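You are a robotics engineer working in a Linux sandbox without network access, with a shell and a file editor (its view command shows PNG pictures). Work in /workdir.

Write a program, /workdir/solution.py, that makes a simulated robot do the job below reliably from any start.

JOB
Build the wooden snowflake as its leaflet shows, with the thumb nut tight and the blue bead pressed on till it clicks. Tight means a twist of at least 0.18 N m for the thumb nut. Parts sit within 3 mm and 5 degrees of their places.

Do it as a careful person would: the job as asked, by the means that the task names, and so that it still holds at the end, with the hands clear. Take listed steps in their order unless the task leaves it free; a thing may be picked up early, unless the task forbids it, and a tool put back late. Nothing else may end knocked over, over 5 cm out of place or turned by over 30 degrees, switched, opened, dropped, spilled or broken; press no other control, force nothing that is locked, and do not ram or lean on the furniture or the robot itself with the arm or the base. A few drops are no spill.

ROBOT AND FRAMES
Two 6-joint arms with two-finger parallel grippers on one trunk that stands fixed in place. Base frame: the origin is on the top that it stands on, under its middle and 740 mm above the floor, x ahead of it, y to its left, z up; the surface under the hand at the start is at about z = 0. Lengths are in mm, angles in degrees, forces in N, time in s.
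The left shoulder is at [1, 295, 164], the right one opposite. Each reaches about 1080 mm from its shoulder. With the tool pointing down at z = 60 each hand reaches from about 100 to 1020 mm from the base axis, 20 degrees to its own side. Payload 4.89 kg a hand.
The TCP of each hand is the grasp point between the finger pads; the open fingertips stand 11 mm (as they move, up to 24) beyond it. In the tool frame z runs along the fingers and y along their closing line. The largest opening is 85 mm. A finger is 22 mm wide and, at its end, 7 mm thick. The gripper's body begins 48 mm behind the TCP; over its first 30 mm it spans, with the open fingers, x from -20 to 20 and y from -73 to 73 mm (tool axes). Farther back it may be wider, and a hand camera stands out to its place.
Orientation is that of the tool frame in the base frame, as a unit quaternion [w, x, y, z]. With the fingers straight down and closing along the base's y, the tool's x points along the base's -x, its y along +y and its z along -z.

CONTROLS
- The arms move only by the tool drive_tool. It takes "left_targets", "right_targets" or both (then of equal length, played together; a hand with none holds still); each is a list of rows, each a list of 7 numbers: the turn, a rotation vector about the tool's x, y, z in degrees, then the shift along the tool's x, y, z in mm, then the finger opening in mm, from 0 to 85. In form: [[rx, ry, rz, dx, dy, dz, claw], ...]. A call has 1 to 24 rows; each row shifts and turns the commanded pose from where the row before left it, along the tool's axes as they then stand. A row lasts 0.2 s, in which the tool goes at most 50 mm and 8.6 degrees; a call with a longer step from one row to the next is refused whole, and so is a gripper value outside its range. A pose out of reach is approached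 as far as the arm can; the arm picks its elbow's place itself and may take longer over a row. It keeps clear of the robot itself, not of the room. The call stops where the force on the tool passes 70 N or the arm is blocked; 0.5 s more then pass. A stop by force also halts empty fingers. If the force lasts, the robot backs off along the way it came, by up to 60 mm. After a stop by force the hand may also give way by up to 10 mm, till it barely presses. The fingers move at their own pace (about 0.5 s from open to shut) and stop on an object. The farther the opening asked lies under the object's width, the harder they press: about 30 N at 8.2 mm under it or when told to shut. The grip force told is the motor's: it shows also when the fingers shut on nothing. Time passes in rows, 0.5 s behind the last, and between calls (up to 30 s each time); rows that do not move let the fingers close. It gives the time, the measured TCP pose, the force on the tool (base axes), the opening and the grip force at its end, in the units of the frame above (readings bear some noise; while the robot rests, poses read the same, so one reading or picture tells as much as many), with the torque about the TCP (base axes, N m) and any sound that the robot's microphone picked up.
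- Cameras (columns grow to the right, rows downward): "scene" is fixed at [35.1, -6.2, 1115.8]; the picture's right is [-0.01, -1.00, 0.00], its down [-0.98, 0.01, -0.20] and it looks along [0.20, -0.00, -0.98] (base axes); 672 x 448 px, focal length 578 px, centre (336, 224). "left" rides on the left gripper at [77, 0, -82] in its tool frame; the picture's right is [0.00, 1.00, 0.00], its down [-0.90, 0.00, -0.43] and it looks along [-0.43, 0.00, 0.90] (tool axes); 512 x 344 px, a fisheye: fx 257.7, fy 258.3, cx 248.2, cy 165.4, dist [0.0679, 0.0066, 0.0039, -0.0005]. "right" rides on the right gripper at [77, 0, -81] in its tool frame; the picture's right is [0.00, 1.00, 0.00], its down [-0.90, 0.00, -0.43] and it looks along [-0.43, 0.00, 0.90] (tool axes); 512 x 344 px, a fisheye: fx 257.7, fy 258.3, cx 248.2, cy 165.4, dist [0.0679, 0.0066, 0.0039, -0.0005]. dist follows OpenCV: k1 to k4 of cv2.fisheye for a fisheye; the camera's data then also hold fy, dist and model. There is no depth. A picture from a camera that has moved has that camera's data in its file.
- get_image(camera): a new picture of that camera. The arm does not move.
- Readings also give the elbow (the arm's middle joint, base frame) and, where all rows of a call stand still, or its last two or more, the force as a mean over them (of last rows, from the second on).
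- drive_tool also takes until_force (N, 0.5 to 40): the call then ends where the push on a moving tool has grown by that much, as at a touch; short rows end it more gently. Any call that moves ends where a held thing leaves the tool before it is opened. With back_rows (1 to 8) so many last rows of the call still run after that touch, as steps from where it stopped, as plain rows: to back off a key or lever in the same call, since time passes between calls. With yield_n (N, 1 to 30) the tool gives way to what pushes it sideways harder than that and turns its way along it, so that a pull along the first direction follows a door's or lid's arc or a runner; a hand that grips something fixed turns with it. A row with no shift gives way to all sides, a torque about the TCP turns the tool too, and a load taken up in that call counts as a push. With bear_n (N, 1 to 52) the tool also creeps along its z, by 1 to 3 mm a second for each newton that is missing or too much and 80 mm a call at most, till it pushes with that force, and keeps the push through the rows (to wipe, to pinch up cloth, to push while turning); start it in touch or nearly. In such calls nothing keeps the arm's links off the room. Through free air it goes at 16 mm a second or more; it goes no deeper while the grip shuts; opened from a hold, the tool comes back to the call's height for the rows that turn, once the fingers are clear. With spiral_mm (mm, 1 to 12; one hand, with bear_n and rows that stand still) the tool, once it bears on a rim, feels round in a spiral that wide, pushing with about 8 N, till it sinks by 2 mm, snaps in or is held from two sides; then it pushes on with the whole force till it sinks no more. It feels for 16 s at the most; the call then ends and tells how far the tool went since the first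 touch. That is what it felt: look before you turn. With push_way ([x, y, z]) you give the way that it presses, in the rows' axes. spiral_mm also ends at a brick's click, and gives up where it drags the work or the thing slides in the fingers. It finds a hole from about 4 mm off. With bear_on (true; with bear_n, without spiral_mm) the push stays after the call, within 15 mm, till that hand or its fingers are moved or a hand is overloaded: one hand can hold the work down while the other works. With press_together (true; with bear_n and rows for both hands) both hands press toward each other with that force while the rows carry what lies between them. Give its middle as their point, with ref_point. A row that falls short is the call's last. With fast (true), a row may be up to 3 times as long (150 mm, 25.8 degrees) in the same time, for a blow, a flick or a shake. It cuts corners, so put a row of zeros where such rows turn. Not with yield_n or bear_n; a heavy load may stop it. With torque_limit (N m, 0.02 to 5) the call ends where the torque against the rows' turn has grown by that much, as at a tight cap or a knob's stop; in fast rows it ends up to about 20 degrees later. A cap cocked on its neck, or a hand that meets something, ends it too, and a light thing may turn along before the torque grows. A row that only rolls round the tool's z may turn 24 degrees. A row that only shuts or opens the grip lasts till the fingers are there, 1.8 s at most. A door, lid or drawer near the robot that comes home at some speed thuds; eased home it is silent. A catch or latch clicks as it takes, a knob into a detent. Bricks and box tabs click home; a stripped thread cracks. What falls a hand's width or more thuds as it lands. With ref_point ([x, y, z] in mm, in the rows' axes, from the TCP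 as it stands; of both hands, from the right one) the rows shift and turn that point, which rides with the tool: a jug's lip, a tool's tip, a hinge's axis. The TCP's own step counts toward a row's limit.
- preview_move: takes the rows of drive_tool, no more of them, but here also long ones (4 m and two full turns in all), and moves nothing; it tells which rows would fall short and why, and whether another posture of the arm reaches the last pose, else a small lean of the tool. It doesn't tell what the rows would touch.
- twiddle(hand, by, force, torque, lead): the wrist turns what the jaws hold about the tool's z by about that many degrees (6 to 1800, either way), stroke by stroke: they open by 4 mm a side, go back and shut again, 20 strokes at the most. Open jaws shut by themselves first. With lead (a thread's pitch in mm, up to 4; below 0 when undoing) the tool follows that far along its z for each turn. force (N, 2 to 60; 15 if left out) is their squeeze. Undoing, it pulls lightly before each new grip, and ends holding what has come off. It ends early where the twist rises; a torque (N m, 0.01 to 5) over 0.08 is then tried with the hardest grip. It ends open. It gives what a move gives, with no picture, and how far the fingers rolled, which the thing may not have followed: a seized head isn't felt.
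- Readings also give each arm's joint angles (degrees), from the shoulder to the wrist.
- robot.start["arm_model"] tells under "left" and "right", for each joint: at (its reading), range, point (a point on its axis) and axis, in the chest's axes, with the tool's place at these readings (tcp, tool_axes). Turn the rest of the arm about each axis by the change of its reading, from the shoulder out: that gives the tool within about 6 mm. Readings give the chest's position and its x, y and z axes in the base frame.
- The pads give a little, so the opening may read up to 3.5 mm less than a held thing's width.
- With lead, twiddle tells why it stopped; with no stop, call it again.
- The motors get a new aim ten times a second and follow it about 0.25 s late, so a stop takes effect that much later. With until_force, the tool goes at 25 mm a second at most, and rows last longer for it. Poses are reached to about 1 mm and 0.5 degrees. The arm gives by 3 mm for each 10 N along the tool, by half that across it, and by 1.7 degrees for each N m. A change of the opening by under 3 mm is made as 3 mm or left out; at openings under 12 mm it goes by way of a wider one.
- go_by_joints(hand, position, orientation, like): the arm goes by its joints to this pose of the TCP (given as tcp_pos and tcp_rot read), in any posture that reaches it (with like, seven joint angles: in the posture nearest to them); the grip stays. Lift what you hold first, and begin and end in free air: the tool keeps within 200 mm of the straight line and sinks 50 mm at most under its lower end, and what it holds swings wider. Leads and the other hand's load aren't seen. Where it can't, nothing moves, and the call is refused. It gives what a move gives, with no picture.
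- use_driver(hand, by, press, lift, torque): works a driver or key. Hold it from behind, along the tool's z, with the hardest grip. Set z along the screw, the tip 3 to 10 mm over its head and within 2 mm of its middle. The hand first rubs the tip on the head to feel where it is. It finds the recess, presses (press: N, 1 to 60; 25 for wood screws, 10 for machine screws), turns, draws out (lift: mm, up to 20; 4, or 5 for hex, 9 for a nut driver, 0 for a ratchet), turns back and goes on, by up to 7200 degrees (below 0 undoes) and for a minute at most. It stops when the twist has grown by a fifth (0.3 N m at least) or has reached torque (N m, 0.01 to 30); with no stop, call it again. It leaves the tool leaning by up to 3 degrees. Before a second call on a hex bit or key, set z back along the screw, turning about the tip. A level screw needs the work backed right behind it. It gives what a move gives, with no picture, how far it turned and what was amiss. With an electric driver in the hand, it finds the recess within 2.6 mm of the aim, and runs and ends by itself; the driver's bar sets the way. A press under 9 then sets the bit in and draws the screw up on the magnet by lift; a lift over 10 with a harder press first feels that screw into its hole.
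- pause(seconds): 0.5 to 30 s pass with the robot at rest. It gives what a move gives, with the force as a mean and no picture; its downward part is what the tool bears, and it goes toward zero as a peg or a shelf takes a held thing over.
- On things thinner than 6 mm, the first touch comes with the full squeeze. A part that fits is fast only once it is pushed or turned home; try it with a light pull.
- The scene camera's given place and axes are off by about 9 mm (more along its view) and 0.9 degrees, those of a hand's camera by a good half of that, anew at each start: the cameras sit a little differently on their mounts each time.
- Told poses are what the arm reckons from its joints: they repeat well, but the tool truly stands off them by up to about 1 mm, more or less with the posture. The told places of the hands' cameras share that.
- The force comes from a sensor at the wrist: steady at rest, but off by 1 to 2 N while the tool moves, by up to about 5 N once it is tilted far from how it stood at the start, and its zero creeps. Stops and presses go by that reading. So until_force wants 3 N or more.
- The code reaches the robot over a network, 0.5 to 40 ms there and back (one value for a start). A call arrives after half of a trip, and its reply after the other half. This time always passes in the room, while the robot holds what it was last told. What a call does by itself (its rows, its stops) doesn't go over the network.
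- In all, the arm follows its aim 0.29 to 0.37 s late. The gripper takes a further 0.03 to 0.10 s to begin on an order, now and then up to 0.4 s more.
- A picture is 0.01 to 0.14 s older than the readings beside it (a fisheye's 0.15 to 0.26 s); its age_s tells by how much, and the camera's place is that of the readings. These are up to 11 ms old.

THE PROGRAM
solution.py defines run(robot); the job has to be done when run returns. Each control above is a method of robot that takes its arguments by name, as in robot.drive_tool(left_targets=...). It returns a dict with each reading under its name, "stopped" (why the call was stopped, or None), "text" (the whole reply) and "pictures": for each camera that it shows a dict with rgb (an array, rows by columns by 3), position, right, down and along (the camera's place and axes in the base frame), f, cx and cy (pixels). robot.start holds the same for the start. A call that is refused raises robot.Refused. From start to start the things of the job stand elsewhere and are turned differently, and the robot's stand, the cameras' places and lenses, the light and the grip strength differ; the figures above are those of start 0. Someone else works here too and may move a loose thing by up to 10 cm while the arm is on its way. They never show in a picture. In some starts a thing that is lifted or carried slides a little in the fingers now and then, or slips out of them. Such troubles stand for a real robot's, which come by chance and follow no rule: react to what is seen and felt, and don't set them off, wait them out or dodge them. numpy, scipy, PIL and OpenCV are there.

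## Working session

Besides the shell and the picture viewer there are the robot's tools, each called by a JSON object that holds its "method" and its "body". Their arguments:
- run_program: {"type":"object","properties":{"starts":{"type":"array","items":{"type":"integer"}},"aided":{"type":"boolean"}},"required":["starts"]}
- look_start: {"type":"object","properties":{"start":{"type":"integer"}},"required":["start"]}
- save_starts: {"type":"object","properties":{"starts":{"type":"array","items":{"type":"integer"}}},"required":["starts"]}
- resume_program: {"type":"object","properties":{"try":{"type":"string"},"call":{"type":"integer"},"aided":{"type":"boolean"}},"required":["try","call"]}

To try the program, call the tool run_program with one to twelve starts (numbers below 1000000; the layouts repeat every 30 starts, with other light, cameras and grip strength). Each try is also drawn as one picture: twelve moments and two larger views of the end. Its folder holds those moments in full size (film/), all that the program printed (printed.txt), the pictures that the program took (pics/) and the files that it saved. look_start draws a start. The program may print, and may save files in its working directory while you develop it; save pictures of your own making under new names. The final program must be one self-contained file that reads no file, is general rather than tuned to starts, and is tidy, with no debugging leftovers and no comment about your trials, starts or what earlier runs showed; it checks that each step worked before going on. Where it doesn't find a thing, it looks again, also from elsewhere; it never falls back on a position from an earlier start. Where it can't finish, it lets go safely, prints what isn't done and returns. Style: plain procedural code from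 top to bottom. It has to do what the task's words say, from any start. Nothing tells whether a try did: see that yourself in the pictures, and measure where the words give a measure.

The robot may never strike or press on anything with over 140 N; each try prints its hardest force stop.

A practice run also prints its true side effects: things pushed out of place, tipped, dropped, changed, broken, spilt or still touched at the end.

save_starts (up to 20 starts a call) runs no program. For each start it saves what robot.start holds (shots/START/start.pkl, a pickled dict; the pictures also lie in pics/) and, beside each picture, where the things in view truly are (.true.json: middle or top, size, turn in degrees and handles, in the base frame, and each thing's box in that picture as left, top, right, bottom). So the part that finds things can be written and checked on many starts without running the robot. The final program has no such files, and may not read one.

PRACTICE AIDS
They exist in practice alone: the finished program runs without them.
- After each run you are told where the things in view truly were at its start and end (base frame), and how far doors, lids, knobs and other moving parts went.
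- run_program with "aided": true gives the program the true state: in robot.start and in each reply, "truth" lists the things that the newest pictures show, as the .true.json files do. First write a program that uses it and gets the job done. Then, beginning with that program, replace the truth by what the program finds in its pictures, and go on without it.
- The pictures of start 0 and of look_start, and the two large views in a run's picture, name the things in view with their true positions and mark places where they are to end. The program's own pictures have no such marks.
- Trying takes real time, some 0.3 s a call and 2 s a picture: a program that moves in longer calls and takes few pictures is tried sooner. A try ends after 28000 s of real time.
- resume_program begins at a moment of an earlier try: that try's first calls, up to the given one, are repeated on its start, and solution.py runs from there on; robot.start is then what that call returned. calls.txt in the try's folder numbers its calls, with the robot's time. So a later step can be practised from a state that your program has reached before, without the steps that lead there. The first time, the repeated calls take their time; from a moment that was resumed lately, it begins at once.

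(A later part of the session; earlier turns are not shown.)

```bash
cd /workdir && cat src/p3.py src/p4.py
```

```text
# ---------------------------------------------------------------- the room

HANDS = ("left", "right")
CELL = 10.0
MAP_X, MAP_Y = np.arange(-60, 1000, CELL), np.arange(-1300, 1100, CELL)
MAP = grid(MAP_X, MAP_Y, 0)
LEAFLET_DEPTH, LEAFLET_HEIGHT, LEAFLET_LEAN = 230, 280, 30
MAST = np.array([[0, 0, z, 55] for z in range(0, 171, 34)]
                + [[-0.216 * (z - 170), 0, z, 45] for z in range(200, 900, 40)], float)

state = {}


class Setback(Exception):
    """A step went wrong and may be tried again."""


def other(hand):
    return "right" if hand == "left" else "left"


def update_room():
    """Places the walls where the mat was seen to end, and a leaning leaflet wherever it ends early."""
    mat = ndimage.binary_opening(state["mat"], np.ones((6, 2)))
    depth = np.where(mat, MAP_X[:, None], MAP_X[0]).max(0)
    back = ndimage.median_filter(depth, 5).max()
    labels, _ = ndimage.label(~ndimage.binary_opening(depth > back - 80, np.ones(3)))
    leaflets = []
    for columns, in ndimage.find_objects(labels):
        fronts = depth[columns][depth[columns] > back - LEAFLET_DEPTH]
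        if columns.stop - columns.start > 13:
            front = min(np.percentile(fronts, 40), back - 180) if len(fronts) > 8 else back - LEAFLET_DEPTH
            leaflets.append((front + CELL / 2, MAP_Y[columns][0] - CELL / 2, MAP_Y[columns][-1] + CELL / 2))
    state["room"] = {"back": back + CELL / 2, "right": MAP_Y[mat.any(0)][0] - CELL / 2, "leaflets": leaflets}


def room_gap(balls):
    """How far each ball (x, y, z, radius) keeps from the walls and the leaflets."""
    x, y, z, radius = np.moveaxis(balls, -1, 0)
    room, slope = state["room"], heading(-LEAFLET_LEAN)
    free = np.minimum(room["back"] - x, y - room["right"])
    for front, low, high in room["leaflets"]:
        ahead = np.maximum((front - x) * slope[0] - z * slope[1], z - LEAFLET_HEIGHT)
        beside = np.maximum(low - y, y - high)
        outside = np.hypot(np.maximum(ahead, 0), np.maximum(beside, 0))
        free = np.minimum(free, outside + np.minimum(np.maximum(ahead, beside), 0))
    return free - radius


# ---------------------------------------------------------------- the arms of the robot

SIDE = {"left": -1.0, "right": 1.0}
JOINT_LOW, JOINT_HIGH = np.array([-165, -90, 12, -60, 15, -171]), np.array([165, 108, 160, 268, 165, 171])
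NOTHING = np.zeros((0, 4))


def shoulder(hand):
    return np.array([60, -420 * SIDE[hand], 164.0])


def tool_down(yaw, lean=0.0, way=0.0):
    """Tool axes with the camera on the side opposite yaw, and the wrist leaning towards way."""
    yaw, lean, way = np.broadcast_arrays(yaw, lean, way)
    return turn(lean[..., None] * heading(way + 90.0)) @ turn(yaw[..., None] * UP) * [-1, 1, -1]


def wrist_frame(hand, position, along):
    """The wrist's middle, the arm's heading and its plane's normal, and the last but one joint's axis."""
    wrist = position - 242 * along
    out = wrist - shoulder(hand)
    offset = np.arcsin(np.minimum(134 / np.hypot(out[..., 0], out[..., 1]), 1))
    forward = heading(bearing(out) - SIDE[hand] * np.degrees(offset))
    normal = SIDE[hand] * np.cross(UP, forward)
    return wrist, forward, normal, unit(-SIDE[hand] * np.cross(normal, along))


def wrist_roll(hand, position, axes):
    zero = -wrist_frame(hand, position, axes[..., 2])[3]
    sine = (np.cross(zero, axes[..., 0]) * axes[..., 2]).sum(-1)
    return SIDE[hand] * np.degrees(np.arctan2(sine, (zero * axes[..., 0]).sum(-1)))


def string(start, end, count, radius):
    """Balls strung from start to end."""
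    start, end = np.broadcast_arrays(start, end)
    middles = start[..., None, :] + np.linspace(0, 1, count)[:, None] * (end - start)[..., None, :]
    return np.concatenate([middles, 0 * middles[..., :1] + radius], -1)


def pedestal(hand):
    return np.vstack([string(shoulder(hand) - 164 * UP, shoulder(hand) - 100 * UP, 3, 75),
                      string(shoulder(hand) - 60 * UP, shoulder(hand) + 20 * UP, 3, 60)])


def on_tool(position, axes, balls):
    middles = position[..., None, :] + balls[:, :3] @ np.swapaxes(axes, -1, -2)
    return np.concatenate([middles, 0 * middles[..., :1] + balls[:, 3:]], -1)


def arm_shape(hand, position, axes, width):
    """The arm at these poses as balls (upper arm, forearm, wrist, fingers) and its margin to the joints' ends."""
    along = axes[..., 2]
    wrist, forward, normal, axis = wrist_frame(hand, position, along)
    base, bend = shoulder(hand), wrist - 100 * axis
    out, up = ((bend - base) * forward).sum(-1), bend[..., 2] - base[2]
    elbow = np.arccos(np.clip((out ** 2 + up ** 2 - 425 ** 2 - 392 ** 2) / (2 * 425 * 392), -1, 1))
    lift = np.arctan2(out, up) - np.arctan2(392 * np.sin(elbow), 425 + 392 * np.cos(elbow))
    pitch = (np.arctan2((axis * forward).sum(-1), axis[..., 2]) + np.pi / 2) % (2 * np.pi)
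    joints = np.stack([SIDE[hand] * bearing(forward), np.degrees(lift), np.degrees(elbow),
                       np.degrees(lift + elbow + np.pi - pitch), np.degrees(np.arccos((normal * along).sum(-1))),
                       wrist_roll(hand, position, axes)], -1)
    margin = np.minimum(joints - JOINT_LOW, JOINT_HIGH - joints).min(-1)
    margin = np.minimum(4 * margin, np.linalg.norm((wrist - base)[..., :2], axis=-1) - 170)

    top = base + 425 * (np.sin(lift)[..., None] * forward + np.cos(lift)[..., None] * UP)
    upper = np.concatenate([string(base + 70 * normal, base + 150 * normal, 2, 62),
                            string(base + 138 * normal, top + 138 * normal, 8, 53)[..., 1:, :]], -2)
    fore = np.concatenate([string(top + 30 * normal, top + 147 * normal, 3, 56),
                           string(top + 7 * normal, bend - 127 * normal, 9, 41)[..., 1:-1, :]], -2)
    gripper = np.array([(0, 0, -215, 42), (0, 0, -175, 42), (0, 0, -135, 42), (0, 0, -95, 42), (78, 0, -92, 27),
                        (45, 0, -105, 22), (0, -48, -58, 24), (0, 0, -58, 24), (0, 48, -58, 24)], float)
    distal = np.concatenate([string(bend - 140 * normal, bend, 4, 42), string(bend + 50 * axis, wrist, 2, 42),
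                             on_tool(position, axes, gripper)], -2)
    fingers = np.array([(0, side * (width / 2 + y), fingertip(width) - z, radius) for side in (-1, 1)
                        for y, z, radius in ((1, 8, 11), (5, 28, 13), (14, 50, 17))])
    return upper, fore, distal, on_tool(position, axes, fingers), margin


def clearance(hand, position, axes, width=85.0, neighbour=None, load=NOTHING):
    """What room is left at these poses; below zero the arm does not reach or comes too near something.

    neighbour is the other hand's pose, its parking pose if left out; load is balls in the tool's frame.
    """
    upper, fore, distal, fingers, margin = arm_shape(hand, position, axes, width)
    fingers = np.concatenate([fingers, on_tool(position, axes, load)], -2)
    links = np.concatenate([upper, fore, distal], -2)
    whole = np.concatenate([links, fingers], -2)
    beside = arm_shape(other(hand), *(neighbour or state["parking"][other(hand)]), 85.0)[:4]
    return np.minimum.reduce([
        margin, gap(distal, upper) - 38, gap(fingers, upper) - 25,
        gap(distal, pedestal(hand)) - 42, gap(fingers, pedestal(hand)) - 15,
        gap(whole, np.vstack([*beside, pedestal(other(hand))])) - 25, gap(whole, MAST) - 20,
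        room_gap(links).min(-1) - 14, room_gap(fingers).min(-1) - 3, (links[..., 2] - links[..., 3]).min(-1) - 22])


def in_sight(place, cells, hand, pose):
    """Which of these places a camera sees past the robot's own parts, with this hand at this pose."""
    upper, fore = arm_shape(hand, *pose, 85.0)[:2]
    beside = arm_shape(other(hand), *state["aim"][other(hand)], 85.0)[:3]
    balls = np.vstack([upper, fore, *beside, MAST, pedestal("left"), pedestal("right")])
    middles = balls[:, :3] - place
    along = unit(cells - place) @ middles.T
    return ~((along > 0) & ((middles ** 2).sum(1) - along ** 2 < (balls[:, 3] + 15) ** 2)).any(-1)


def choose_parking():
    """For each hand a high pose that leaves the middle of the table to the other."""
    for hand in HANDS:
        angle, radius = (a.ravel() for a in np.meshgrid(np.arange(-60, 61, 10.0), np.arange(340, 501, 40.0)))
        positions = point(shoulder(hand), 420) + radius[:, None] * heading(-SIDE[hand] * angle)
        axes = tool_down(-SIDE[hand] * angle)
        upper, fore, distal, _, margin = arm_shape(hand, positions, axes, 85.0)
        free = np.minimum(margin, room_gap(np.concatenate([upper, fore, distal], -2)).min(-1) - 20)
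        best = np.argmax(5 * np.minimum(free, 15) - np.abs(angle - 30) - np.abs(radius - 420) / 10)
        state["parking"][hand] = positions[best], axes[best]


# ---------------------------------------------------------------- moving

CARRY = 30.0    # how far above the table a part is carried


def reading(hand, name):
    return np.array(state["reply"][f"{hand}_{name}"], float)


def measured(hand):
    return reading(hand, "tcp_pos"), Rotation.from_quat(np.roll(reading(hand, "tcp_rot"), -1)).as_matrix()


def opening(hand):
    return min(float(reading(hand, "gripper_width")), 85.0)


def pause(seconds=0.5):
    state["reply"] = state["robot"].pause(seconds=seconds)


def drive(hand, poses, width=None, **options):
    """Takes the hand through these poses, a row for each, and tells whether it got to the last."""
    if width is not None:
        state["width"][hand] = float(np.clip(width, 0, 85))
    rows, last = [], state["aim"][hand]
    for pose in poses:
        rows.append([*turn_between(last[1], pose[1]), *((pose[0] - last[0]) @ last[1]), state["width"][hand]])
        last = pose
    for first in range(0, len(rows), 24):
        targets = {f"{hand}_targets": np.array(rows[first:first + 24]).tolist()}
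        reply = state["reply"] = state["robot"].drive_tool(**targets, **options)
        state["clicked"] |= bool(re.search("heard:.*(click|snap)", reply["text"]))
        if reply["stopped"] or "out of reach" in reply["text"]:
            state["aim"][hand] = measured(hand)
            return False
    state["aim"][hand] = measured(hand) if "bear_n" in options else last
    return True


def glide(hand, pose, width=None, step=40.0, **options):
    """A straight move."""
    position, axes = state["aim"][hand]
    offset, rotation = pose[0] - position, turn_between(axes, pose[1])
    count = int(max(np.linalg.norm(offset) / step, np.linalg.norm(rotation) / 8)) + 1
    shares = np.arange(1, count + 1) / count
    return drive(hand, [(position + s * offset, axes @ turn(s * rotation)) for s in shares], width, **options)


def shift(hand, offset, width=None, **options):
    position, axes = state["aim"][hand]
    return glide(hand, (position + offset, axes), width, **options)


def set_fingers(hand, width):
    return shift(hand, 0 * UP, width)


def lower_to(hand, height, force):
    """Goes straight down to this height; tells whether it got there without being resisted."""
    return shift(hand, (height - measured(hand)[0][2]) * UP, step=3.0, until_force=force)


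def settle(hand, pose, width=None, tolerance=0.8):
    """A straight move, trimmed by the hand's readings."""
    arrived = glide(hand, pose, width)
    for _ in range(3):
        if not arrived:
            raise Setback("the hand was stopped short")
        position, axes = measured(hand)
        offset, rotation = pose[0] - position, turn_between(axes, pose[1])
        if np.abs(offset).max() < tolerance and np.abs(rotation).max() < 0.6:
            return
        arrived = glide(hand, (state["aim"][hand][0] + offset, state["aim"][hand][1] @ turn(rotation)))


def as_config(hand, pose):
    """A pose as position, lean and wrist roll, scaled alike; straight lines in these never wind the wrist up."""
    position, axes = pose
    swing = np.cross(axes[:, 2], UP)
    swing *= np.degrees(np.arccos(np.clip(-axes[2, 2], -1, 1))) / (np.linalg.norm(swing) + 1e-12)
    yaw = bearing(-turn(-swing) @ axes[:, 0])
    roll = wrist_roll(hand, position, axes)
    roll += wrap(SIDE[hand] * (bearing(wrist_frame(hand, position, -UP)[1]) - yaw) - roll)
    return np.array([*position, *(4 * turn(-yaw * UP) @ swing)[:2], 2 * roll])


def as_poses(hand, configs):
    positions = configs[..., :3]
    yaw = bearing(wrist_frame(hand, positions, -UP)[1]) - SIDE[hand] * configs[..., 5] / 2
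    return positions, turn(yaw[..., None] * UP) @ turn(point(configs[..., 3:5]) / 4) * [-1, 1, -1]


def load_balls(hand):
    """What the hand holds, as balls in the tool's frame."""
    held = state["held"]
    if not held or held["hand"] != hand:
        return NOTHING
    flat = discs(held["kind"], (0, 0, 0))
    if len(flat) == 1 and flat[0, 2] > 20:
        flat = np.c_[circle(flat[0, 2] - 12, 10), np.full(10, 14)]
    return np.c_[(point(flat, 6) - held["position"]) @ held["axes"], flat[:, 2]]


def travel_room(hand, configs, width):
    """The clearance on a way through the air, which also keeps above the parts and away from the stud."""
    positions, axes = as_poses(hand, configs)
    load = load_balls(hand)
    fingers = arm_shape(hand, positions, axes, width)[3]
    low = np.concatenate([fingers, on_tool(positions, axes, load)], -2)
    studs = np.array([[*hub["pose"][:2], 42, 16] for hub in things("hub")]).reshape(-1, 4)
    return np.minimum.reduce([clearance(hand, positions, axes, width, state["aim"][other(hand)], load),
                              low[..., 2].min(-1) - CARRY - 1, gap(low, studs)])


def plan(hand, goal, width):
    """The corners of a free way to the goal. It may begin and end in a tight spot, but not linger there."""
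    ends = np.array([as_config(hand, state["aim"][hand]), as_config(hand, goal)])
    tight = np.minimum(travel_room(hand, ends, width), 0) - 2

    def free(a, b):
        line = np.linspace(a, b, int(np.linalg.norm(b - a) / 14) + 2)
        least = tight + 0.15 * np.linalg.norm(line[:, None] - ends, axis=-1)
        return np.all(travel_room(hand, line, width) >= np.minimum(least.min(1), -2))

    if free(*ends):
        return ends
    rng = state["random"]
    for spread in (90, 220):
        vias = ends[0] + np.clip(rng.uniform(-0.2, 1.2, (260, 1)), 0, 1) * (ends[1] - ends[0])
        scale = spread * rng.uniform(0.2, 1.5, (260, 1))
        vias += scale * rng.normal(size=vias.shape) * [1, 1, 0, 0.2, 0.2, 0.4]
        vias[:, 2] += rng.exponential(scale[:, 0]) * (rng.random(260) < 0.6)
        nodes = np.vstack([ends, vias[travel_room(hand, vias, width) > 3][:130]])
        cost = np.linalg.norm(nodes[:, None] - nodes, axis=-1) + 20
        cost += np.abs(nodes[:, None, 2] - nodes[:, 2]) * (4 if state["held"] else 0)
        checked = set()
        while len(checked) < 900:
            before = dijkstra(cost, indices=1, return_predecessors=True)[1]
            way = [0]
            while way[-1] > 1 or len(way) == 1:
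                way.append(before[way[-1]])
            if way[-1] < 0:
                break
            for a, b in zip(way, way[1:]):
                if (a, b) not in checked:
                    checked |= {(a, b), (b, a)}
                    if not free(nodes[a], nodes[b]):
                        cost[a, b] = cost[b, a] = 0
                        break
            else:
                return nodes[way]
    raise Setback(f"no free way for the {hand} hand")


def follow(hand, goal, width):
    widest = opening(hand) if width is None else max(opening(hand), width)
    corners, poses = plan(hand, goal, widest), []
    for a, b in zip(corners, corners[1:]):
        axes = as_poses(hand, np.linspace(a, b, 61))[1]
        turning = 60 * np.linalg.norm(turn_between(axes[:-1], axes[1:]), axis=1).max()
        count = int(max(np.linalg.norm((b - a)[:3]) / 45, turning / 8)) + 1
        poses += zip(*as_poses(hand, np.linspace(a, b, count + 1)[1:]))
    if not drive(hand, poses, width):
        raise Setback(f"the {hand} hand was stopped on its way")
    position, axes = measured(hand)
    if np.abs(position - goal[0]).max() > 1.2 or np.abs(turn_between(axes, goal[1])).max() > 0.7:
        state["aim"][hand] = position, axes


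def park(hand):
    if np.linalg.norm(state["aim"][hand][0] - state["parking"][hand][0]) > 15:
        follow(hand, state["parking"][hand], None)


def travel(hand, goal, width=None):
    """Takes the hand through the air to the goal, with the other hand parked."""
    park(other(hand))
    follow(hand, goal, width)


def effort(hand, positions, axes):
    """A rough cost of getting the hand to these poses."""
    position, now = state["aim"][hand]
    rolling = np.abs(wrist_roll(hand, positions, axes) - wrist_roll(hand, position, now))
    swapping = np.linalg.norm(state["aim"][other(hand)][0] - state["parking"][other(hand)][0]) > 15
    return np.maximum(np.linalg.norm(positions - position, axis=-1) / 4, 1.2 * rolling) + 200 * swapping


# ---------------------------------------------------------------- keeping track of the parts

def things(*kinds):
    return [thing for thing in state["things"] if thing["kind"] in kinds]


def hub_pose():
    return things("hub")[0]["pose"]


def footprint(thing):
    arms = state["filled"] if thing["kind"] == "hub" else ()
    return np.vstack([discs(thing["kind"], thing["pose"])]
                     + [discs(pocket_kind(k), pocket_pose(thing["pose"], k)) for k in arms])


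def footprints(but=None):
    return np.vstack([np.zeros((0, 3))] + [footprint(thing) for thing in state["things"] if thing is not but])


def forget(thing, reach=150):
    """Strikes a part from the list; its surroundings are then worth a look. What is built is only marked."""
    if thing["kind"] == "hub" and state["filled"]:
        state["astray"] = True
        return
    state["things"] = [t for t in state["things"] if t is not thing]
    state["wanted"][apart(MAP, thing["pose"]) < reach] = 6.0


def look(hand):
    pause()
    picture = state["robot"].get_image(camera=hand)["pictures"][hand]
    view = make_view(picture, measured(hand), opening(hand), state["mount"][hand], state["colour"][hand])
    return {**view, "hand": hand}


def observe(view):
    """Brings the map and the list of loose parts up to date; returns the parts seen."""
    pixels, distance = project(view, MAP), np.linalg.norm(MAP - view["position"], axis=-1)
    clear = sample(view, "clear", pixels) > 0.99
    mat = clear & (sample(view, "mat", pixels) > 0.9)
    state["mat"] |= mat & (distance < 800)
    update_room()

    for thing in state["things"]:
        along = point(discs(thing["kind"], thing["pose"]), FACE[thing["kind"]])
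        spots = project(view, along[:, None] + point(circle(4, 4)))
        bare = sample(view, "mat", spots) * sample(view, "clear", spots)
        if bare.mean() > 0.7 and np.linalg.norm(along[0] - view["position"]) < 1.3 * thing["distance"] + 150:
            forget(thing)

    built = things("hub") if state["filled"] else []
    kinds = [kind for kind in COUNT if state["loose"][kind]]
    seen = detect(view, kinds, np.vstack([np.zeros((0, 3))] + [footprint(hub) for hub in built]))
    for new in seen:
        state["remote"] = np.minimum(state["remote"], apart(MAP, new["pose"]))
        rivals = [t for t in state["things"] if gap(footprint(t), footprint(new)) < -3
                  or (t["kind"] == new["kind"] and apart(t["pose"], new["pose"]) < 25)]
        if not any(t["kind"] == new["kind"] and t["distance"] < 0.7 * new["distance"]
                   and apart(t["pose"], new["pose"]) < 5 for t in rivals):
            state["things"] = [t for t in state["things"] if not any(t is r for r in rivals)] + [new]

    close = clear & (distance < min(2 * view["position"][2], 520))
    close[close] = in_sight(view["position"], MAP[close], view["hand"], view["pose"])
    state["wanted"][close & ndimage.binary_erosion(clear, iterations=7)] *= 0.2
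    state["wanted"][close & ndimage.binary_erosion(mat)] = 0
    return seen


def viewing_pose(hand, target, axes, distance, aside=0.0):
    """The pose with these axes from which the camera has the target well in view."""
    sight = unit(np.array([-0.32, aside, 1.0]))
    return target - axes @ state["camera"][hand][0] - np.asarray(distance)[..., None] * (axes @ sight), axes


def next_viewpoint():
    """The hand and pose that show the most of what is still worth a look."""
    cells, wanted = MAP[::2, ::2].reshape(-1, 3), state["wanted"][::2, ::2].ravel().copy()
    spots = np.c_[cells[:, :2], np.zeros(len(cells))]
    fixed = np.vstack([MAST[:1], pedestal("left")[:1], pedestal("right")[:1]])[:, [0, 1, 3]]
    wanted *= gap(spots[:, None], np.vstack([footprints(), fixed])) > 8
    wanted *= np.where(room_gap(np.c_[cells, np.zeros(len(cells))]) > 0, 1, 0.15)
    wanted *= (cells[:, 0] < state["room"]["back"] + 20) & (cells[:, 1] > state["room"]["right"] - 20)
    islands = ndimage.binary_closing(state["mat"], iterations=3) & ~state["mat"]
    wanted = (wanted + 1e-4) * (np.exp(-(state["remote"] / 230) ** 2) * (1 + 30 * islands))[::2, ::2].ravel()
    rng, options = state["random"], []
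    cells = cells[rng.choice(len(cells), 400, p=wanted / wanted.sum())]
    for hand in HANDS:
        axes = tool_down(rng.uniform(0, 360, 400), rng.uniform(0, 30, 400), rng.uniform(0, 360, 400))
        positions, _ = viewing_pose(hand, cells, axes, rng.uniform(220, 400, 400))
        handy = (positions > [150, -np.inf, 120]).all(1) & (SIDE[hand] * positions[:, 1] < 120)
        good = np.flatnonzero(handy & (clearance(hand, positions, axes) > 20))[:120]
        for i, cost in zip(good, effort(hand, positions[good], axes[good])):
            place = positions[i] + axes[i] @ state["camera"][hand][0]
            local = (cells - place) @ axes[i] @ state["camera"][hand][1]
            shown = (np.abs(local[:, 0]) < 1.05 * local[:, 2]) & (np.abs(local[:, 1] / local[:, 2] + 0.2) < 0.36)
            shown &= np.linalg.norm(local, axis=1) < min(1.8 * place[2], 480)
            shown &= in_sight(place, cells, hand, (positions[i], axes[i]))
            options.append((shown.sum() / (350 + cost), hand, (positions[i], axes[i])))
    if not options:
        raise Setback("no place to look from")
    return max(options, key=lambda option: option[0])[1:]


def search(*kinds):
    """Looks around till every loose part of these kinds is on the list."""
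    for _ in range(16):
        missing = [kind for kind in kinds if len(things(kind)) < state["loose"][kind]]
        if not missing:
            return
        hand, pose = next_viewpoint()
        travel(hand, pose, 85)
        state["views"] = state["views"][-11:] + [look(hand)]
        observe(state["views"][-1])
    state["wanted"] += 0.5
    raise Setback("not found: " + ", ".join(missing))


def view_of(hand, target, distance, roll=None, aside=0.0):
    """A picture of the target from as upright a pose as can be had, near this roll of the wrist if given."""
    yaw, lean, way = (a.ravel() for a in np.meshgrid(np.arange(0, 360, 15.0), (0, 15, 30), np.arange(0, 360, 45.0)))
    positions, axes = viewing_pose(hand, target, tool_down(yaw, lean, way), distance, aside)
    cost = effort(hand, positions, axes) if roll is None else 3 * np.abs(wrist_roll(hand, positions, axes) - roll)
    good = np.flatnonzero(clearance(hand, positions, axes) > 8)
    park(other(hand))
    for i in good[np.argsort((cost + 10 * lean + state["random"].uniform(0, 60 * state["tries"], len(cost)))[good])]:
        place = positions[i] + axes[i] @ state["camera"][hand][0]
        if in_sight(place, target + point(circle(50, 6)), hand, (positions[i], axes[i])).all():
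            travel(hand, (positions[i], axes[i]), 85)
            return look(hand)
    raise Setback(f"the {hand} hand cannot look there")


def calibrate(hand):
    """Finds how the hand's camera truly sits, from views of the hub from all sides."""
    search("hub")
    rolls = np.linspace(-140, 140, 5) * (-1 if wrist_roll(hand, *state["aim"][hand]) > 0 else 1)
    points, normals = CONTOUR["hub"]
    sightings = []
    for roll, distance, aside in zip(rolls, (240, 170, 240, 170, 190), (0.3, -0.3, -0.3, 0.3, 0)):
        view = view_of(hand, point(hub_pose(), 12), distance, roll, aside)
        hubs = detect(view, ["hub"], np.zeros((0, 3)))
        if hubs:
            things("hub")[0]["pose"] = hubs[0]["pose"]
            state["views"].append(view)
            full = fit_outline(view, "hub", hubs[0]["pose"], slack=8, reaches=(6, 5, 3, 2, 1.5))[0]
            sightings.append((view, *find_edges(view, "light", points, normals, full, 1.5), full[2]))
    if len(sightings) < 4:
        forget(things("hub")[0])
        raise Setback("the hub was not where it had been")

    def misfit(q):
        errors = [q[:6] / [8, 8, 8, 1, 1, 1], q[10:] / 0.02]
        for (view, edges, across, _, usable, yaw), stray in zip(sightings, q[10:].reshape(-1, 3)):
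            aim(view, q[:6])
            hub = posed(points, [q[6], q[7], yaw + wrap(q[8] - yaw, 45), FACE["hub"], 0, 0]) + stray
            errors.append((((edges - project(view, hub)) * across).sum(1) - q[9])[usable])
        return np.concatenate(errors)

    first = np.r_[state["mount"][hand], hub_pose(), 0.25, np.zeros(3 * len(sightings))]
    result = least_squares(misfit, least_squares(misfit, first).x, loss="soft_l1", f_scale=0.3)
    if np.percentile(np.abs(result.fun), 85) > 0.6 or np.abs(result.x[10:]).max() > 1.2:
        raise Setback("the views of the hub do not agree")
    state["mount"][hand] = result.x[:6]
    things("hub")[0]["pose"] = result.x[6:9]


def survey():
    """Reads the pictures so far anew, with the cameras calibrated."""
    state["mat"][:], state["wanted"][:], state["things"] = False, 1, []
    state["remote"] = apart(MAP, measured("left")[0] / 2 + measured("right")[0] / 2)
    for view in state["first views"] + state["views"]:
        aim(view, state["mount"][view["hand"]])
        observe(view)
    choose_parking()
```

```bash
cd /workdir && cat src/p5.py src/p6.py
```

```text
# ---------------------------------------------------------------- choosing grips and places

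# Where a part may be taken: along its axis, how wide it is there, how high the fingertips stay,
# and the turns of the tool against the part. The first of each kind, unturned, is the one to fit it with.
GRIPS = {
    "hub": [(0, 6, 28, range(0, 360, 20))],
    "long": [(-5.8, 35.5, 1.5, (0, 180)), (46, 24.5, 1.5, (0, 180)), (-44, 10, 1.5, (0, 180))],
    "short": [(27.5, 19.5, 2.0, (0, 180)), (0, 15.6, 1.5, (0, 180)), (-28, 9, 1.5, (0, 180)),
              (0, 74.7, 1.5, (90, 270))],
    "cover": [(0, 34, 6.0, range(0, 360, 20))],
    "nut": [(0, 27.5, 2.5, range(0, 360, 20))],
    "bead": [(0, 18, 1.5, range(0, 360, 20))],
}
SQUEEZE = 9.0
HOVER = 30.0    # how far outside its pocket an arm is held to be measured


def grip_choices(kind, upright):
    """Grips as tool poses in the part's own frame, with the opening to come in with and a cost."""
    choices = []
    for number, (along, width, floor, turns) in enumerate(GRIPS[kind]):
        sideways = (0, -14, 14) if width < 20 and not SYMMETRY[kind] == 45 else (0,)
        for twist, lean, tilt, play in itertools.product(turns, (0, -15, 15, -30, 30, -42, 42), sideways, (14, 7)):
            fitting = lean == tilt == 0 and (SYMMETRY[kind] != 360 or number == twist == 0)
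            if (upright and not fitting) or width + play > 85 or (kind == "bead" and tilt):
                continue
            axes = tool_down(twist) @ turn([0, lean, 0]) @ turn([tilt, 0, 0])
            drop = np.abs(axes[2]) @ [11, (width + play) / 2 + 7 * bool(tilt), 0]
            tips = np.array([along, 0, floor + drop]) + point(axes[:, 0]) * lean / 5.5
            choices.append({"position": tips - fingertip(width) * axes[:, 2], "axes": axes, "width": width,
                            "open": width + play, "along": along,
                            "cost": abs(lean) * 4 + abs(tilt) * 25 + 40 * number + 60 * (play < 10)})
    return choices


def grip_pose(grip, pose):
    """The hand's pose for a grip on a part at this pose, or at many."""
    pose = np.asarray(pose, float)
    spin = turn(pose[..., 2:3] * UP)
    return point(pose) + spin @ grip["position"], spin @ grip["axes"]


def finger_discs(position, axes, width):
    """Where the fingers come down, as far up as they can meet a part."""
    balls = np.array([(x, side * (width / 2 + 4), fingertip(width) - z, 4.5)
                      for side in (-1, 1) for x in (-7.5, 0, 7.5) for z in (0, 14)])
    return on_tool(position, axes, balls)[..., [0, 1, 3]]


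def approach_room(hand, position, axes, width, others):
    """The least room left while the open hand comes down to these poses among the discs of other parts."""
    return np.minimum.reduce([clearance(hand, position, axes, width), clearance(hand, position + 40 * UP, axes, width),
                              gap(finger_discs(position, axes, width), others) - 1.5])


def best_grips(thing, hands, fitting):
    """The grips that can be had on this part, cheapest first: cost, hand, grip."""
    grips = grip_choices(thing["kind"], fitting)
    stacked = {key: np.array([grip[key] for grip in grips]) for key in ("position", "axes", "open")}
    spin = turn(thing["pose"][2] * UP)
    positions, axes = point(thing["pose"]) + stacked["position"] @ spin.T, spin @ stacked["axes"]
    others, options = footprints(thing), []
    for hand, width in itertools.product(hands, set(stacked["open"])):
        chosen = np.flatnonzero(stacked["open"] == width)
        room = approach_room(hand, positions[chosen], axes[chosen], width, others)
        costs = effort(hand, positions[chosen], axes[chosen]) + 15 * np.maximum(8 - room, 0)
        options += [(cost + grips[i]["cost"] + state["random"].uniform(0, 60 * state["tries"]), hand, grips[i])
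                    for i, free, cost in zip(chosen, room, costs) if free > 0]
    return sorted(options, key=lambda option: option[0])


def served(hand, hubs):
    """For the hub at each of these poses, which pockets the hand can fill."""
    answers = []
    for pocket in range(16):
        grip = grip_choices(pocket_kind(pocket), True)[0]
        seat, hover = (grip_pose(grip, pocket_pose(hubs, pocket, out)) for out in (0, HOVER))
        answers.append(np.minimum(clearance(hand, *seat, grip["open"]),
                                  clearance(hand, hover[0] + CARRY * UP, hover[1], grip["open"])) > 2)
    return np.stack(answers, -1)


def choose_site():
    """Where to build: where the hub lies if there is room and both hands reach, else the handiest such place."""
    hub = things("hub")[0]
    places = grid(np.arange(200, 430, 25.0), np.arange(-250, 251, 25.0), 0).reshape(-1, 3) + hub["pose"][2] * UP
    places = np.vstack([hub["pose"], places])
    rim = point(places, 0)[:, None] + point(circle(FLAKE_RADIUS, 24), 6)
    rim = np.concatenate([rim, 0 * rim[..., :1]], -1)
    free = np.minimum(room_gap(rim).min(-1), gap(rim, np.vstack([MAST, pedestal("left"), pedestal("right")])))
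    left, right = (served(hand, places) for hand in HANDS)
    crowd = sum(gap(np.c_[places[:, :2], np.full(len(places), FLAKE_RADIUS + 10)][:, None], footprint(t)) < 0
                for t in state["things"] if t is not hub)
    cost = (20 * np.maximum(12 - free, 0) + 100 * (~(left | right)).sum(1) + crowd + apart(places, hub["pose"]) / 200
            + np.maximum(14 - left.sum(1), 0) + np.maximum(14 - right.sum(1), 0))
    cost[0] -= 3
    return places[np.argmin(cost)]


def spare_places(thing, hands, site):
    """Free poses for a part, off the building site, where one of these hands can take it to fit it; best first."""
    kind, rng = thing["kind"], state["random"]
    cells = MAP[state["mat"] & (MAP[..., 0] > 60) & (apart(MAP, site) < 560)]
    poses = cells[rng.integers(len(cells), size=4000)] + rng.uniform(0, 360, (4000, 1)) * UP
    flat = discs(kind, poses)
    bare = ndimage.distance_transform_edt(state["mat"]) * CELL
    bare = ndimage.map_coordinates(bare, [(flat[..., 0] - MAP_X[0]) / CELL, (flat[..., 1] - MAP_Y[0]) / CELL], order=1)
    free = np.minimum((bare - flat[..., 2]).min(-1) + 5, gap(flat, np.vstack([footprints(), [[*site[:2], FLAKE_RADIUS]]])))
    poses, free = poses[free > 20][:700], free[free > 20][:700]
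    grip = grip_choices(kind, True)[0]
    room = np.max([clearance(hand, *grip_pose(grip, poses), 85.0) for hand in hands], 0)
    cost = apart(poses, thing["pose"]) + apart(poses, site) / 2 + 6 * np.maximum(45 - np.minimum(free, room), 0)
    cost += np.abs(wrap(poses[:, 2] - thing["pose"][2])) / 2
    return poses[room > 10][np.argsort(cost[room > 10])]


# ---------------------------------------------------------------- taking and putting down

def holding(hand, width):
    return abs(opening(hand) - width + 0.8) < 3.2 and reading(hand, "gripper_force") > 6


def held_pose():
    """The held part's pose and its height above the table, from the hand's readings."""
    held = state["held"]
    position, axes = measured(held["hand"])
    yaw = bearing((axes @ held["axes"].T)[:, 0])
    origin = position - turn(yaw * UP) @ held["position"]
    return np.array([*origin[:2], yaw]), origin[2]


def note_grip(pose, height):
    """Records how the hand stands to the held part, which is at this pose and height."""
    held, back = state["held"], turn(-pose[2] * UP)
    position, axes = measured(held["hand"])
    held["position"], held["axes"] = back @ (position - point(pose, height)), back @ axes


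def carrying_pose(pose, height):
    position, axes = grip_pose(state["held"], pose)
    return position + height * UP, axes


def take(hand, thing, grip):
    """Has a close look at the part, grips it and lifts it."""
    kind, target = thing["kind"], point(thing["pose"], FACE[thing["kind"]])
    position, axes = grip_pose(grip, thing["pose"])
    width = max(grip["open"], 65)
    stances = [viewing_pose(hand, target, axes, 180)[0], position + 60 * UP, position + 110 * UP]
    stances = [p for p in stances if p[2] > position[2] + 35 and clearance(hand, p, axes, width) > 0]
    if stances:
        travel(hand, (stances[0], axes), width)
    seen = observe(look(hand) if stances else view_of(hand, target, 220))
    seen = [t for t in seen if t["kind"] == kind and apart(t["pose"], thing["pose"]) < 12]
    if not seen:
        forget(thing)
        raise Setback(f"the {kind} part is not where it was")
    pose, period = seen[0]["pose"].copy(), SYMMETRY[kind]
    pose[2] = thing["pose"][2] + (wrap(pose[2] - thing["pose"][2], period) if period else 0)
    thing = min(things(kind), key=lambda t: apart(t["pose"], pose))
    position, axes = grip_pose(grip, pose)
    if approach_room(hand, position, axes, grip["open"], footprints(thing)) < -1:
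        raise Setback(f"no room for this grip on the {kind} part")

    above = position + CARRY * UP, axes
    if not stances:
        travel(hand, above, grip["open"])
    settle(hand, above, grip["open"])
    if not lower_to(hand, position[2], 9):
        raise Setback(f"the fingers met something beside the {kind} part")
    if abs(measured(hand)[0][2] - position[2]) > 0.7:
        shift(hand, (position[2] - measured(hand)[0][2]) * UP)
    set_fingers(hand, grip["width"] - SQUEEZE)
    if not holding(hand, grip["width"]):
        set_fingers(hand, grip["open"])
        raise Setback(f"the fingers missed the {kind} part")

    state["things"] = [t for t in state["things"] if t is not thing]
    state["held"] = {**grip, "hand": hand, "kind": kind}
    position, axes = measured(hand)
    closing = unit(point(axes[:, 1]))
    pose += closing * (closing @ (position + fingertip(grip["width"]) * axes[:, 2] - point(pose)))
    note_grip(pose, 0.0)
    if not shift(hand, CARRY * UP, step=15) or not holding(hand, grip["width"]):
        raise Setback(f"the {kind} part slipped out")


def let_go(width=None):
    """Opens the fingers and draws the hand up."""
    held, state["held"] = state["held"], None
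    set_fingers(held["hand"], width or held["open"])
    shift(held["hand"], 42 * UP)


def put_down(pose):
    held = state["held"]
    travel(held["hand"], carrying_pose(pose, CARRY))
    if not holding(held["hand"], held["width"]):
        raise Setback(f"the {held['kind']} part slipped out")
    lower_to(held["hand"], carrying_pose(pose, 0.3)[0][2], 8)
    state["things"].append({"kind": held["kind"], "pose": held_pose()[0], "distance": 400})
    let_go()


def first_fit(hand, grip, poses):
    """The first of these poses at which the hand can put a part down with this grip."""
    room = approach_room(hand, *grip_pose(grip, poses), grip["open"], footprints())
    return poses[np.argmax(room > 5)] if np.any(room > 5) else None


def move_aside(thing, hands, site):
    """Moves a part to a free place where one of these hands can take it well; tells whether there was a way."""
    places = spare_places(thing, hands, site)
    for _, hand, grip in best_grips(thing, HANDS, False)[:40]:
        if first_fit(hand, grip, places) is not None:
            take(hand, thing, grip)
            put_aside(hands, site)
            return True
    return False


def put_aside(hands, site):
    held = state["held"]
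    place = first_fit(held["hand"], held, spare_places({**held, "pose": held_pose()[0]}, hands, site))
    if place is None:
        raise Setback(f"no free place for the {held['kind']} part")
    put_down(place)


def recover():
    """After a setback: sets down what is still held, notes what was lost, and gets the hands into free air."""
    held = state["held"]
    for hand in HANDS:
        if not held and reading(hand, "gripper_force") > 6:
            set_fingers(hand, opening(hand) + 8)
        rise = 25 + CARRY - measured(hand)[0][2] + (0 if held and held["hand"] == hand else 15)
        if things("hub") and apart(measured(hand)[0], hub_pose()) < 25:
            rise = 32 + STUD_TOP + 10 - measured(hand)[0][2]
        if rise > 3:
            shift(hand, rise * UP, step=15)
    if held and holding(held["hand"], held["width"]):
        put_aside(HANDS, state["site"])
    elif held:
        forget({**held, "pose": held_pose()[0]})
        let_go()


def attempt(step, *arguments):
    """Repeats a step till it reports that it is done, recovering from setbacks."""
    state["tries"], troubled = 0, False
    for _ in range(40):
        try:
            if troubled:
                recover()
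            troubled = False
            if step(*arguments) is not False:
                return
        except Setback as setback:
            state["tries"], troubled = state["tries"] + 1, True
            print(f"{step.__name__}: {setback}")
            if state["tries"] >= 12:
                break
    raise Setback(f"{step.__name__} does not succeed")


# ---------------------------------------------------------------- the building site

def clear_site():
    """Does one thing towards having the hub on the site with nothing else around; tells whether that is so now."""
    search(*COUNT)
    if state["astray"]:
        find_flake(nearest_hand())
    hub = things("hub")[0]
    if state["filled"] or apart(hub["pose"], state["site"]) < 12:
        state["site"] = hub["pose"]
    site = state["site"]
    ground = np.array([[*site[:2], FLAKE_RADIUS + 8]])
    if len(state["filled"]) == 16:
        return True
    crowd = [t for t in state["things"] if t is not hub and gap(footprint(t), ground) < 0]
    if crowd:
        if not any(move_aside(thing, HANDS, site) for thing in crowd):
            raise Setback("the site cannot be cleared")
        return False
    if site is hub["pose"]:
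        return True
    for _, hand, grip in best_grips(hub, HANDS, True):
        if clearance(hand, *grip_pose(grip, site), grip["open"]) > 5:
            take(hand, hub, grip)
            put_down(site)
            return False
    raise Setback("the hub cannot be moved")


def uncovered(view, kind, pose, cover):
    """Which contour points of a part lie clear of an outline in the picture."""
    pixels = project(view, posed(CONTOUR[kind][0], [*pose, FACE[kind], 0, 0]))
    return np.array([cover is None or cv2.pointPolygonTest(cover, tuple(p), True) < -6 for p in pixels])


def track_hub(view, cover=None):
    """Measures the hub anew, roughly by its arms, then by its rim and its empty pockets.

    cover is the outline, in the picture, of something that hides a part of it.
    """
    hub = things("hub")[0]
    pose, reaches = hub["pose"], (7, 5, 3, 2, 1.5)
    if len(state["filled"]) > 8:
        keep = np.isin(POCKET_OF, list(state["filled"])) & uncovered(view, "flake", pose, cover)
        pose, reaches = fit_outline(view, "flake", pose, keep=keep, reaches=(8, 7, 5, 4))[0][:3], (3, 2, 1.5)
    keep = uncovered(view, "hub", pose, cover)
    for pocket in state["filled"]:
        local = CONTOUR["hub"][0] @ turn(22.5 * pocket * UP)
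        keep &= (local[:, 0] < 0) | (np.abs(local[:, 1]) > (7.5 if pocket % 2 else 9.5))
    full, visible, fitting = fit_outline(view, "hub", pose, keep=keep, reaches=reaches)
    state["astray"] = visible * keep.sum() < 20 or fitting < 0.7
    if state["astray"]:
        raise Setback("the hub is not where it was")
    hub["pose"] = full[:3] if len(state["filled"]) < 14 else np.r_[full[:2], pose[2]]


def find_flake(hand, roll=None):
    """Looks from above for the hub with what is fitted to it, wherever it may have been pushed."""
    hub = things("hub")[0]
    view = view_of(hand, point(hub["pose"], 12), 270 + 15 * state["tries"], roll)
    outlines = [OUTLINE["hub"]] + [laid(OUTLINE[pocket_kind(k)], pocket_pose(0 * UP, k, PLAY)) for k in state["filled"]]
    found = match(view, "hub", hub["pose"] - 300, hub["pose"] + 300, 2.0, outlines)
    if not found:
        raise Setback("the snowflake is not in view")
    pose = found[0][1]
    alike = [k for k in range(0, 16, 2) if {(pocket + k) % 16 for pocket in state["filled"]} == state["filled"]]
    pose[2] = hub["pose"][2] + wrap(pose[2] - hub["pose"][2], 360 / len(alike))
    hub["pose"] = pose
    track_hub(view)
    observe(view)
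    return view


def nearest_hand():
    """The hand to look at the hub with: the one in use, and the other after each setback."""
    hand = min(HANDS, key=lambda hand: apart(state["aim"][hand][0], hub_pose()))
    return other(hand) if state["tries"] % 3 == 2 else hand


# ---------------------------------------------------------------- the arms of the snowflake

TENON = {"long": -45.0, "short": -28.0}    # the tenon's middle along the arm
TOUCH = 10.0    # an arm held this high has its tenon on the hub's face


def measure_held(view):
    """Fits the held arm in the picture; returns its full pose, or None if it has shifted badly."""
    held = state["held"]
    pose, height = held_pose()
    along = CONTOUR[held["kind"]][0][:, 0]
    keep = (along < held["position"][0] - 8) & (along > along.min() + 0.2)    # the tenon's end blurs into its side
    fits = [fit_outline(view, held["kind"], pose, height + 12, 1.5, keep, (*wide, 4, 2.5, 1.5, 1.5))
            for wide in ((), (8, 6))]
    full, visible, fitting = max(fits, key=lambda fit: fit[2])
    good = visible > 0.5 and fitting > 0.7 and abs(full[3] - 12 - height) < 2.5 and np.abs(full[4:]).max() < 3
    return full if good else None


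def line_up(hand, pose):
    """Trims the hand's pose till the held arm's tenon stands over its place in this pose."""
    along, across = heading(pose[2]), heading(pose[2] + 90)
    tenon = TENON[state["held"]["kind"]]
    lever = state["held"]["position"][0] - tenon
    for _ in range(6):
        now = held_pose()[0]
        error = point(pose) + tenon * along - point(now) - tenon * heading(now[2])
        twist = wrap(pose[2] - now[2])
        position, axes = state["aim"][hand]
        if abs(error @ along) > 0.9 or abs(error @ across) > 0.65 or abs(twist) > 0.9:
            glide(hand, (position + point(pose) - point(now), turn(twist * UP) @ axes))
        elif abs(error @ across) > 0.22:
            glide(hand, (position, turn(-np.degrees(error @ across / lever) * UP) @ axes))
        else:
            return


def seat_arm(hand, pocket):
    """Lowers the held arm into the pocket and lets go once the picture shows it lying level."""
    kind = pocket_kind(pocket)
    travel(hand, carrying_pose(pocket_pose(hub_pose(), pocket, HOVER), CARRY))
    view = look(hand)
    full = measure_held(view)
    if full is None:
        raise Setback("the arm has shifted in the fingers")
    note_grip(full[:3], held_pose()[1])
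    shape = project(view, posed(point(OUTLINE[kind]), full))
    track_hub(view, shape.astype(np.float32))
    observe(view)
    place = pocket_pose(hub_pose(), pocket, PLAY)
    if gap(discs(kind, place), footprints(things("hub")[0])) < 3:
        raise Setback("something lies in the arm's place")

    glide(hand, carrying_pose(place, TOUCH + 3.5))
    line_up(hand, place)
    lower_to(hand, carrying_pose(place, 0.3)[0][2], 6)
    view = look(hand)
    pose, height = held_pose()
    keep = outside_hub(kind) & (CONTOUR[kind][0][:, 0] < state["held"]["position"][0] - 8)
    full, visible, fitting = fit_outline(view, kind, pose, height + 12, keep=keep, reaches=(4, 2.5, 1.5))
    if height > 2.5 or fitting < 0.7 or apart(full, pose) > 1.2:
        raise Setback("the arm did not drop into its pocket")
    shift(hand, -max((point(pose) - point(place)) @ heading(place[2]) + PLAY - 0.1, 0) * heading(place[2]))
    state["filled"].add(pocket)
    state["loose"][kind] -= 1
    state["loose"]["hub"] = 0
    let_go(state["held"]["width"] + (12 if kind == "long" else 5))


def fit_arm(kind):
    """Does one thing towards fitting one more arm of this kind; tells whether it is fitted now."""
    if not clear_site():
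        return False
    hub = hub_pose()
    empty = [k for k in range(16) if pocket_kind(k) == kind and k not in state["filled"]]
    reach = {hand: served(hand, hub) for hand in HANDS}
    hands = [hand for hand in HANDS if reach[hand][empty].any()]
    options = []
    for thing in things(kind):
        for (cost, hand, grip), pocket in itertools.product(best_grips(thing, hands, True), empty):
            if reach[hand][pocket]:
                start, end = grip_pose(grip, thing["pose"]), grip_pose(grip, pocket_pose(hub, pocket))
                cost += max(apart(start[0], end[0]) / 4, 1.2 * abs(wrist_roll(hand, *start) - wrist_roll(hand, *end)))
                options.append((cost - 150 * (not reach[other(hand)][pocket]), hand, thing, grip, pocket))
    if not options:
        if not hands or not any(move_aside(thing, hands, hub) for thing in things(kind)):
            raise Setback(f"no {kind} arm can be reached")
        return False
    _, hand, thing, grip, pocket = min(options, key=lambda option: option[0])
    take(hand, thing, grip)
    seat_arm(hand, pocket)
    return True
```

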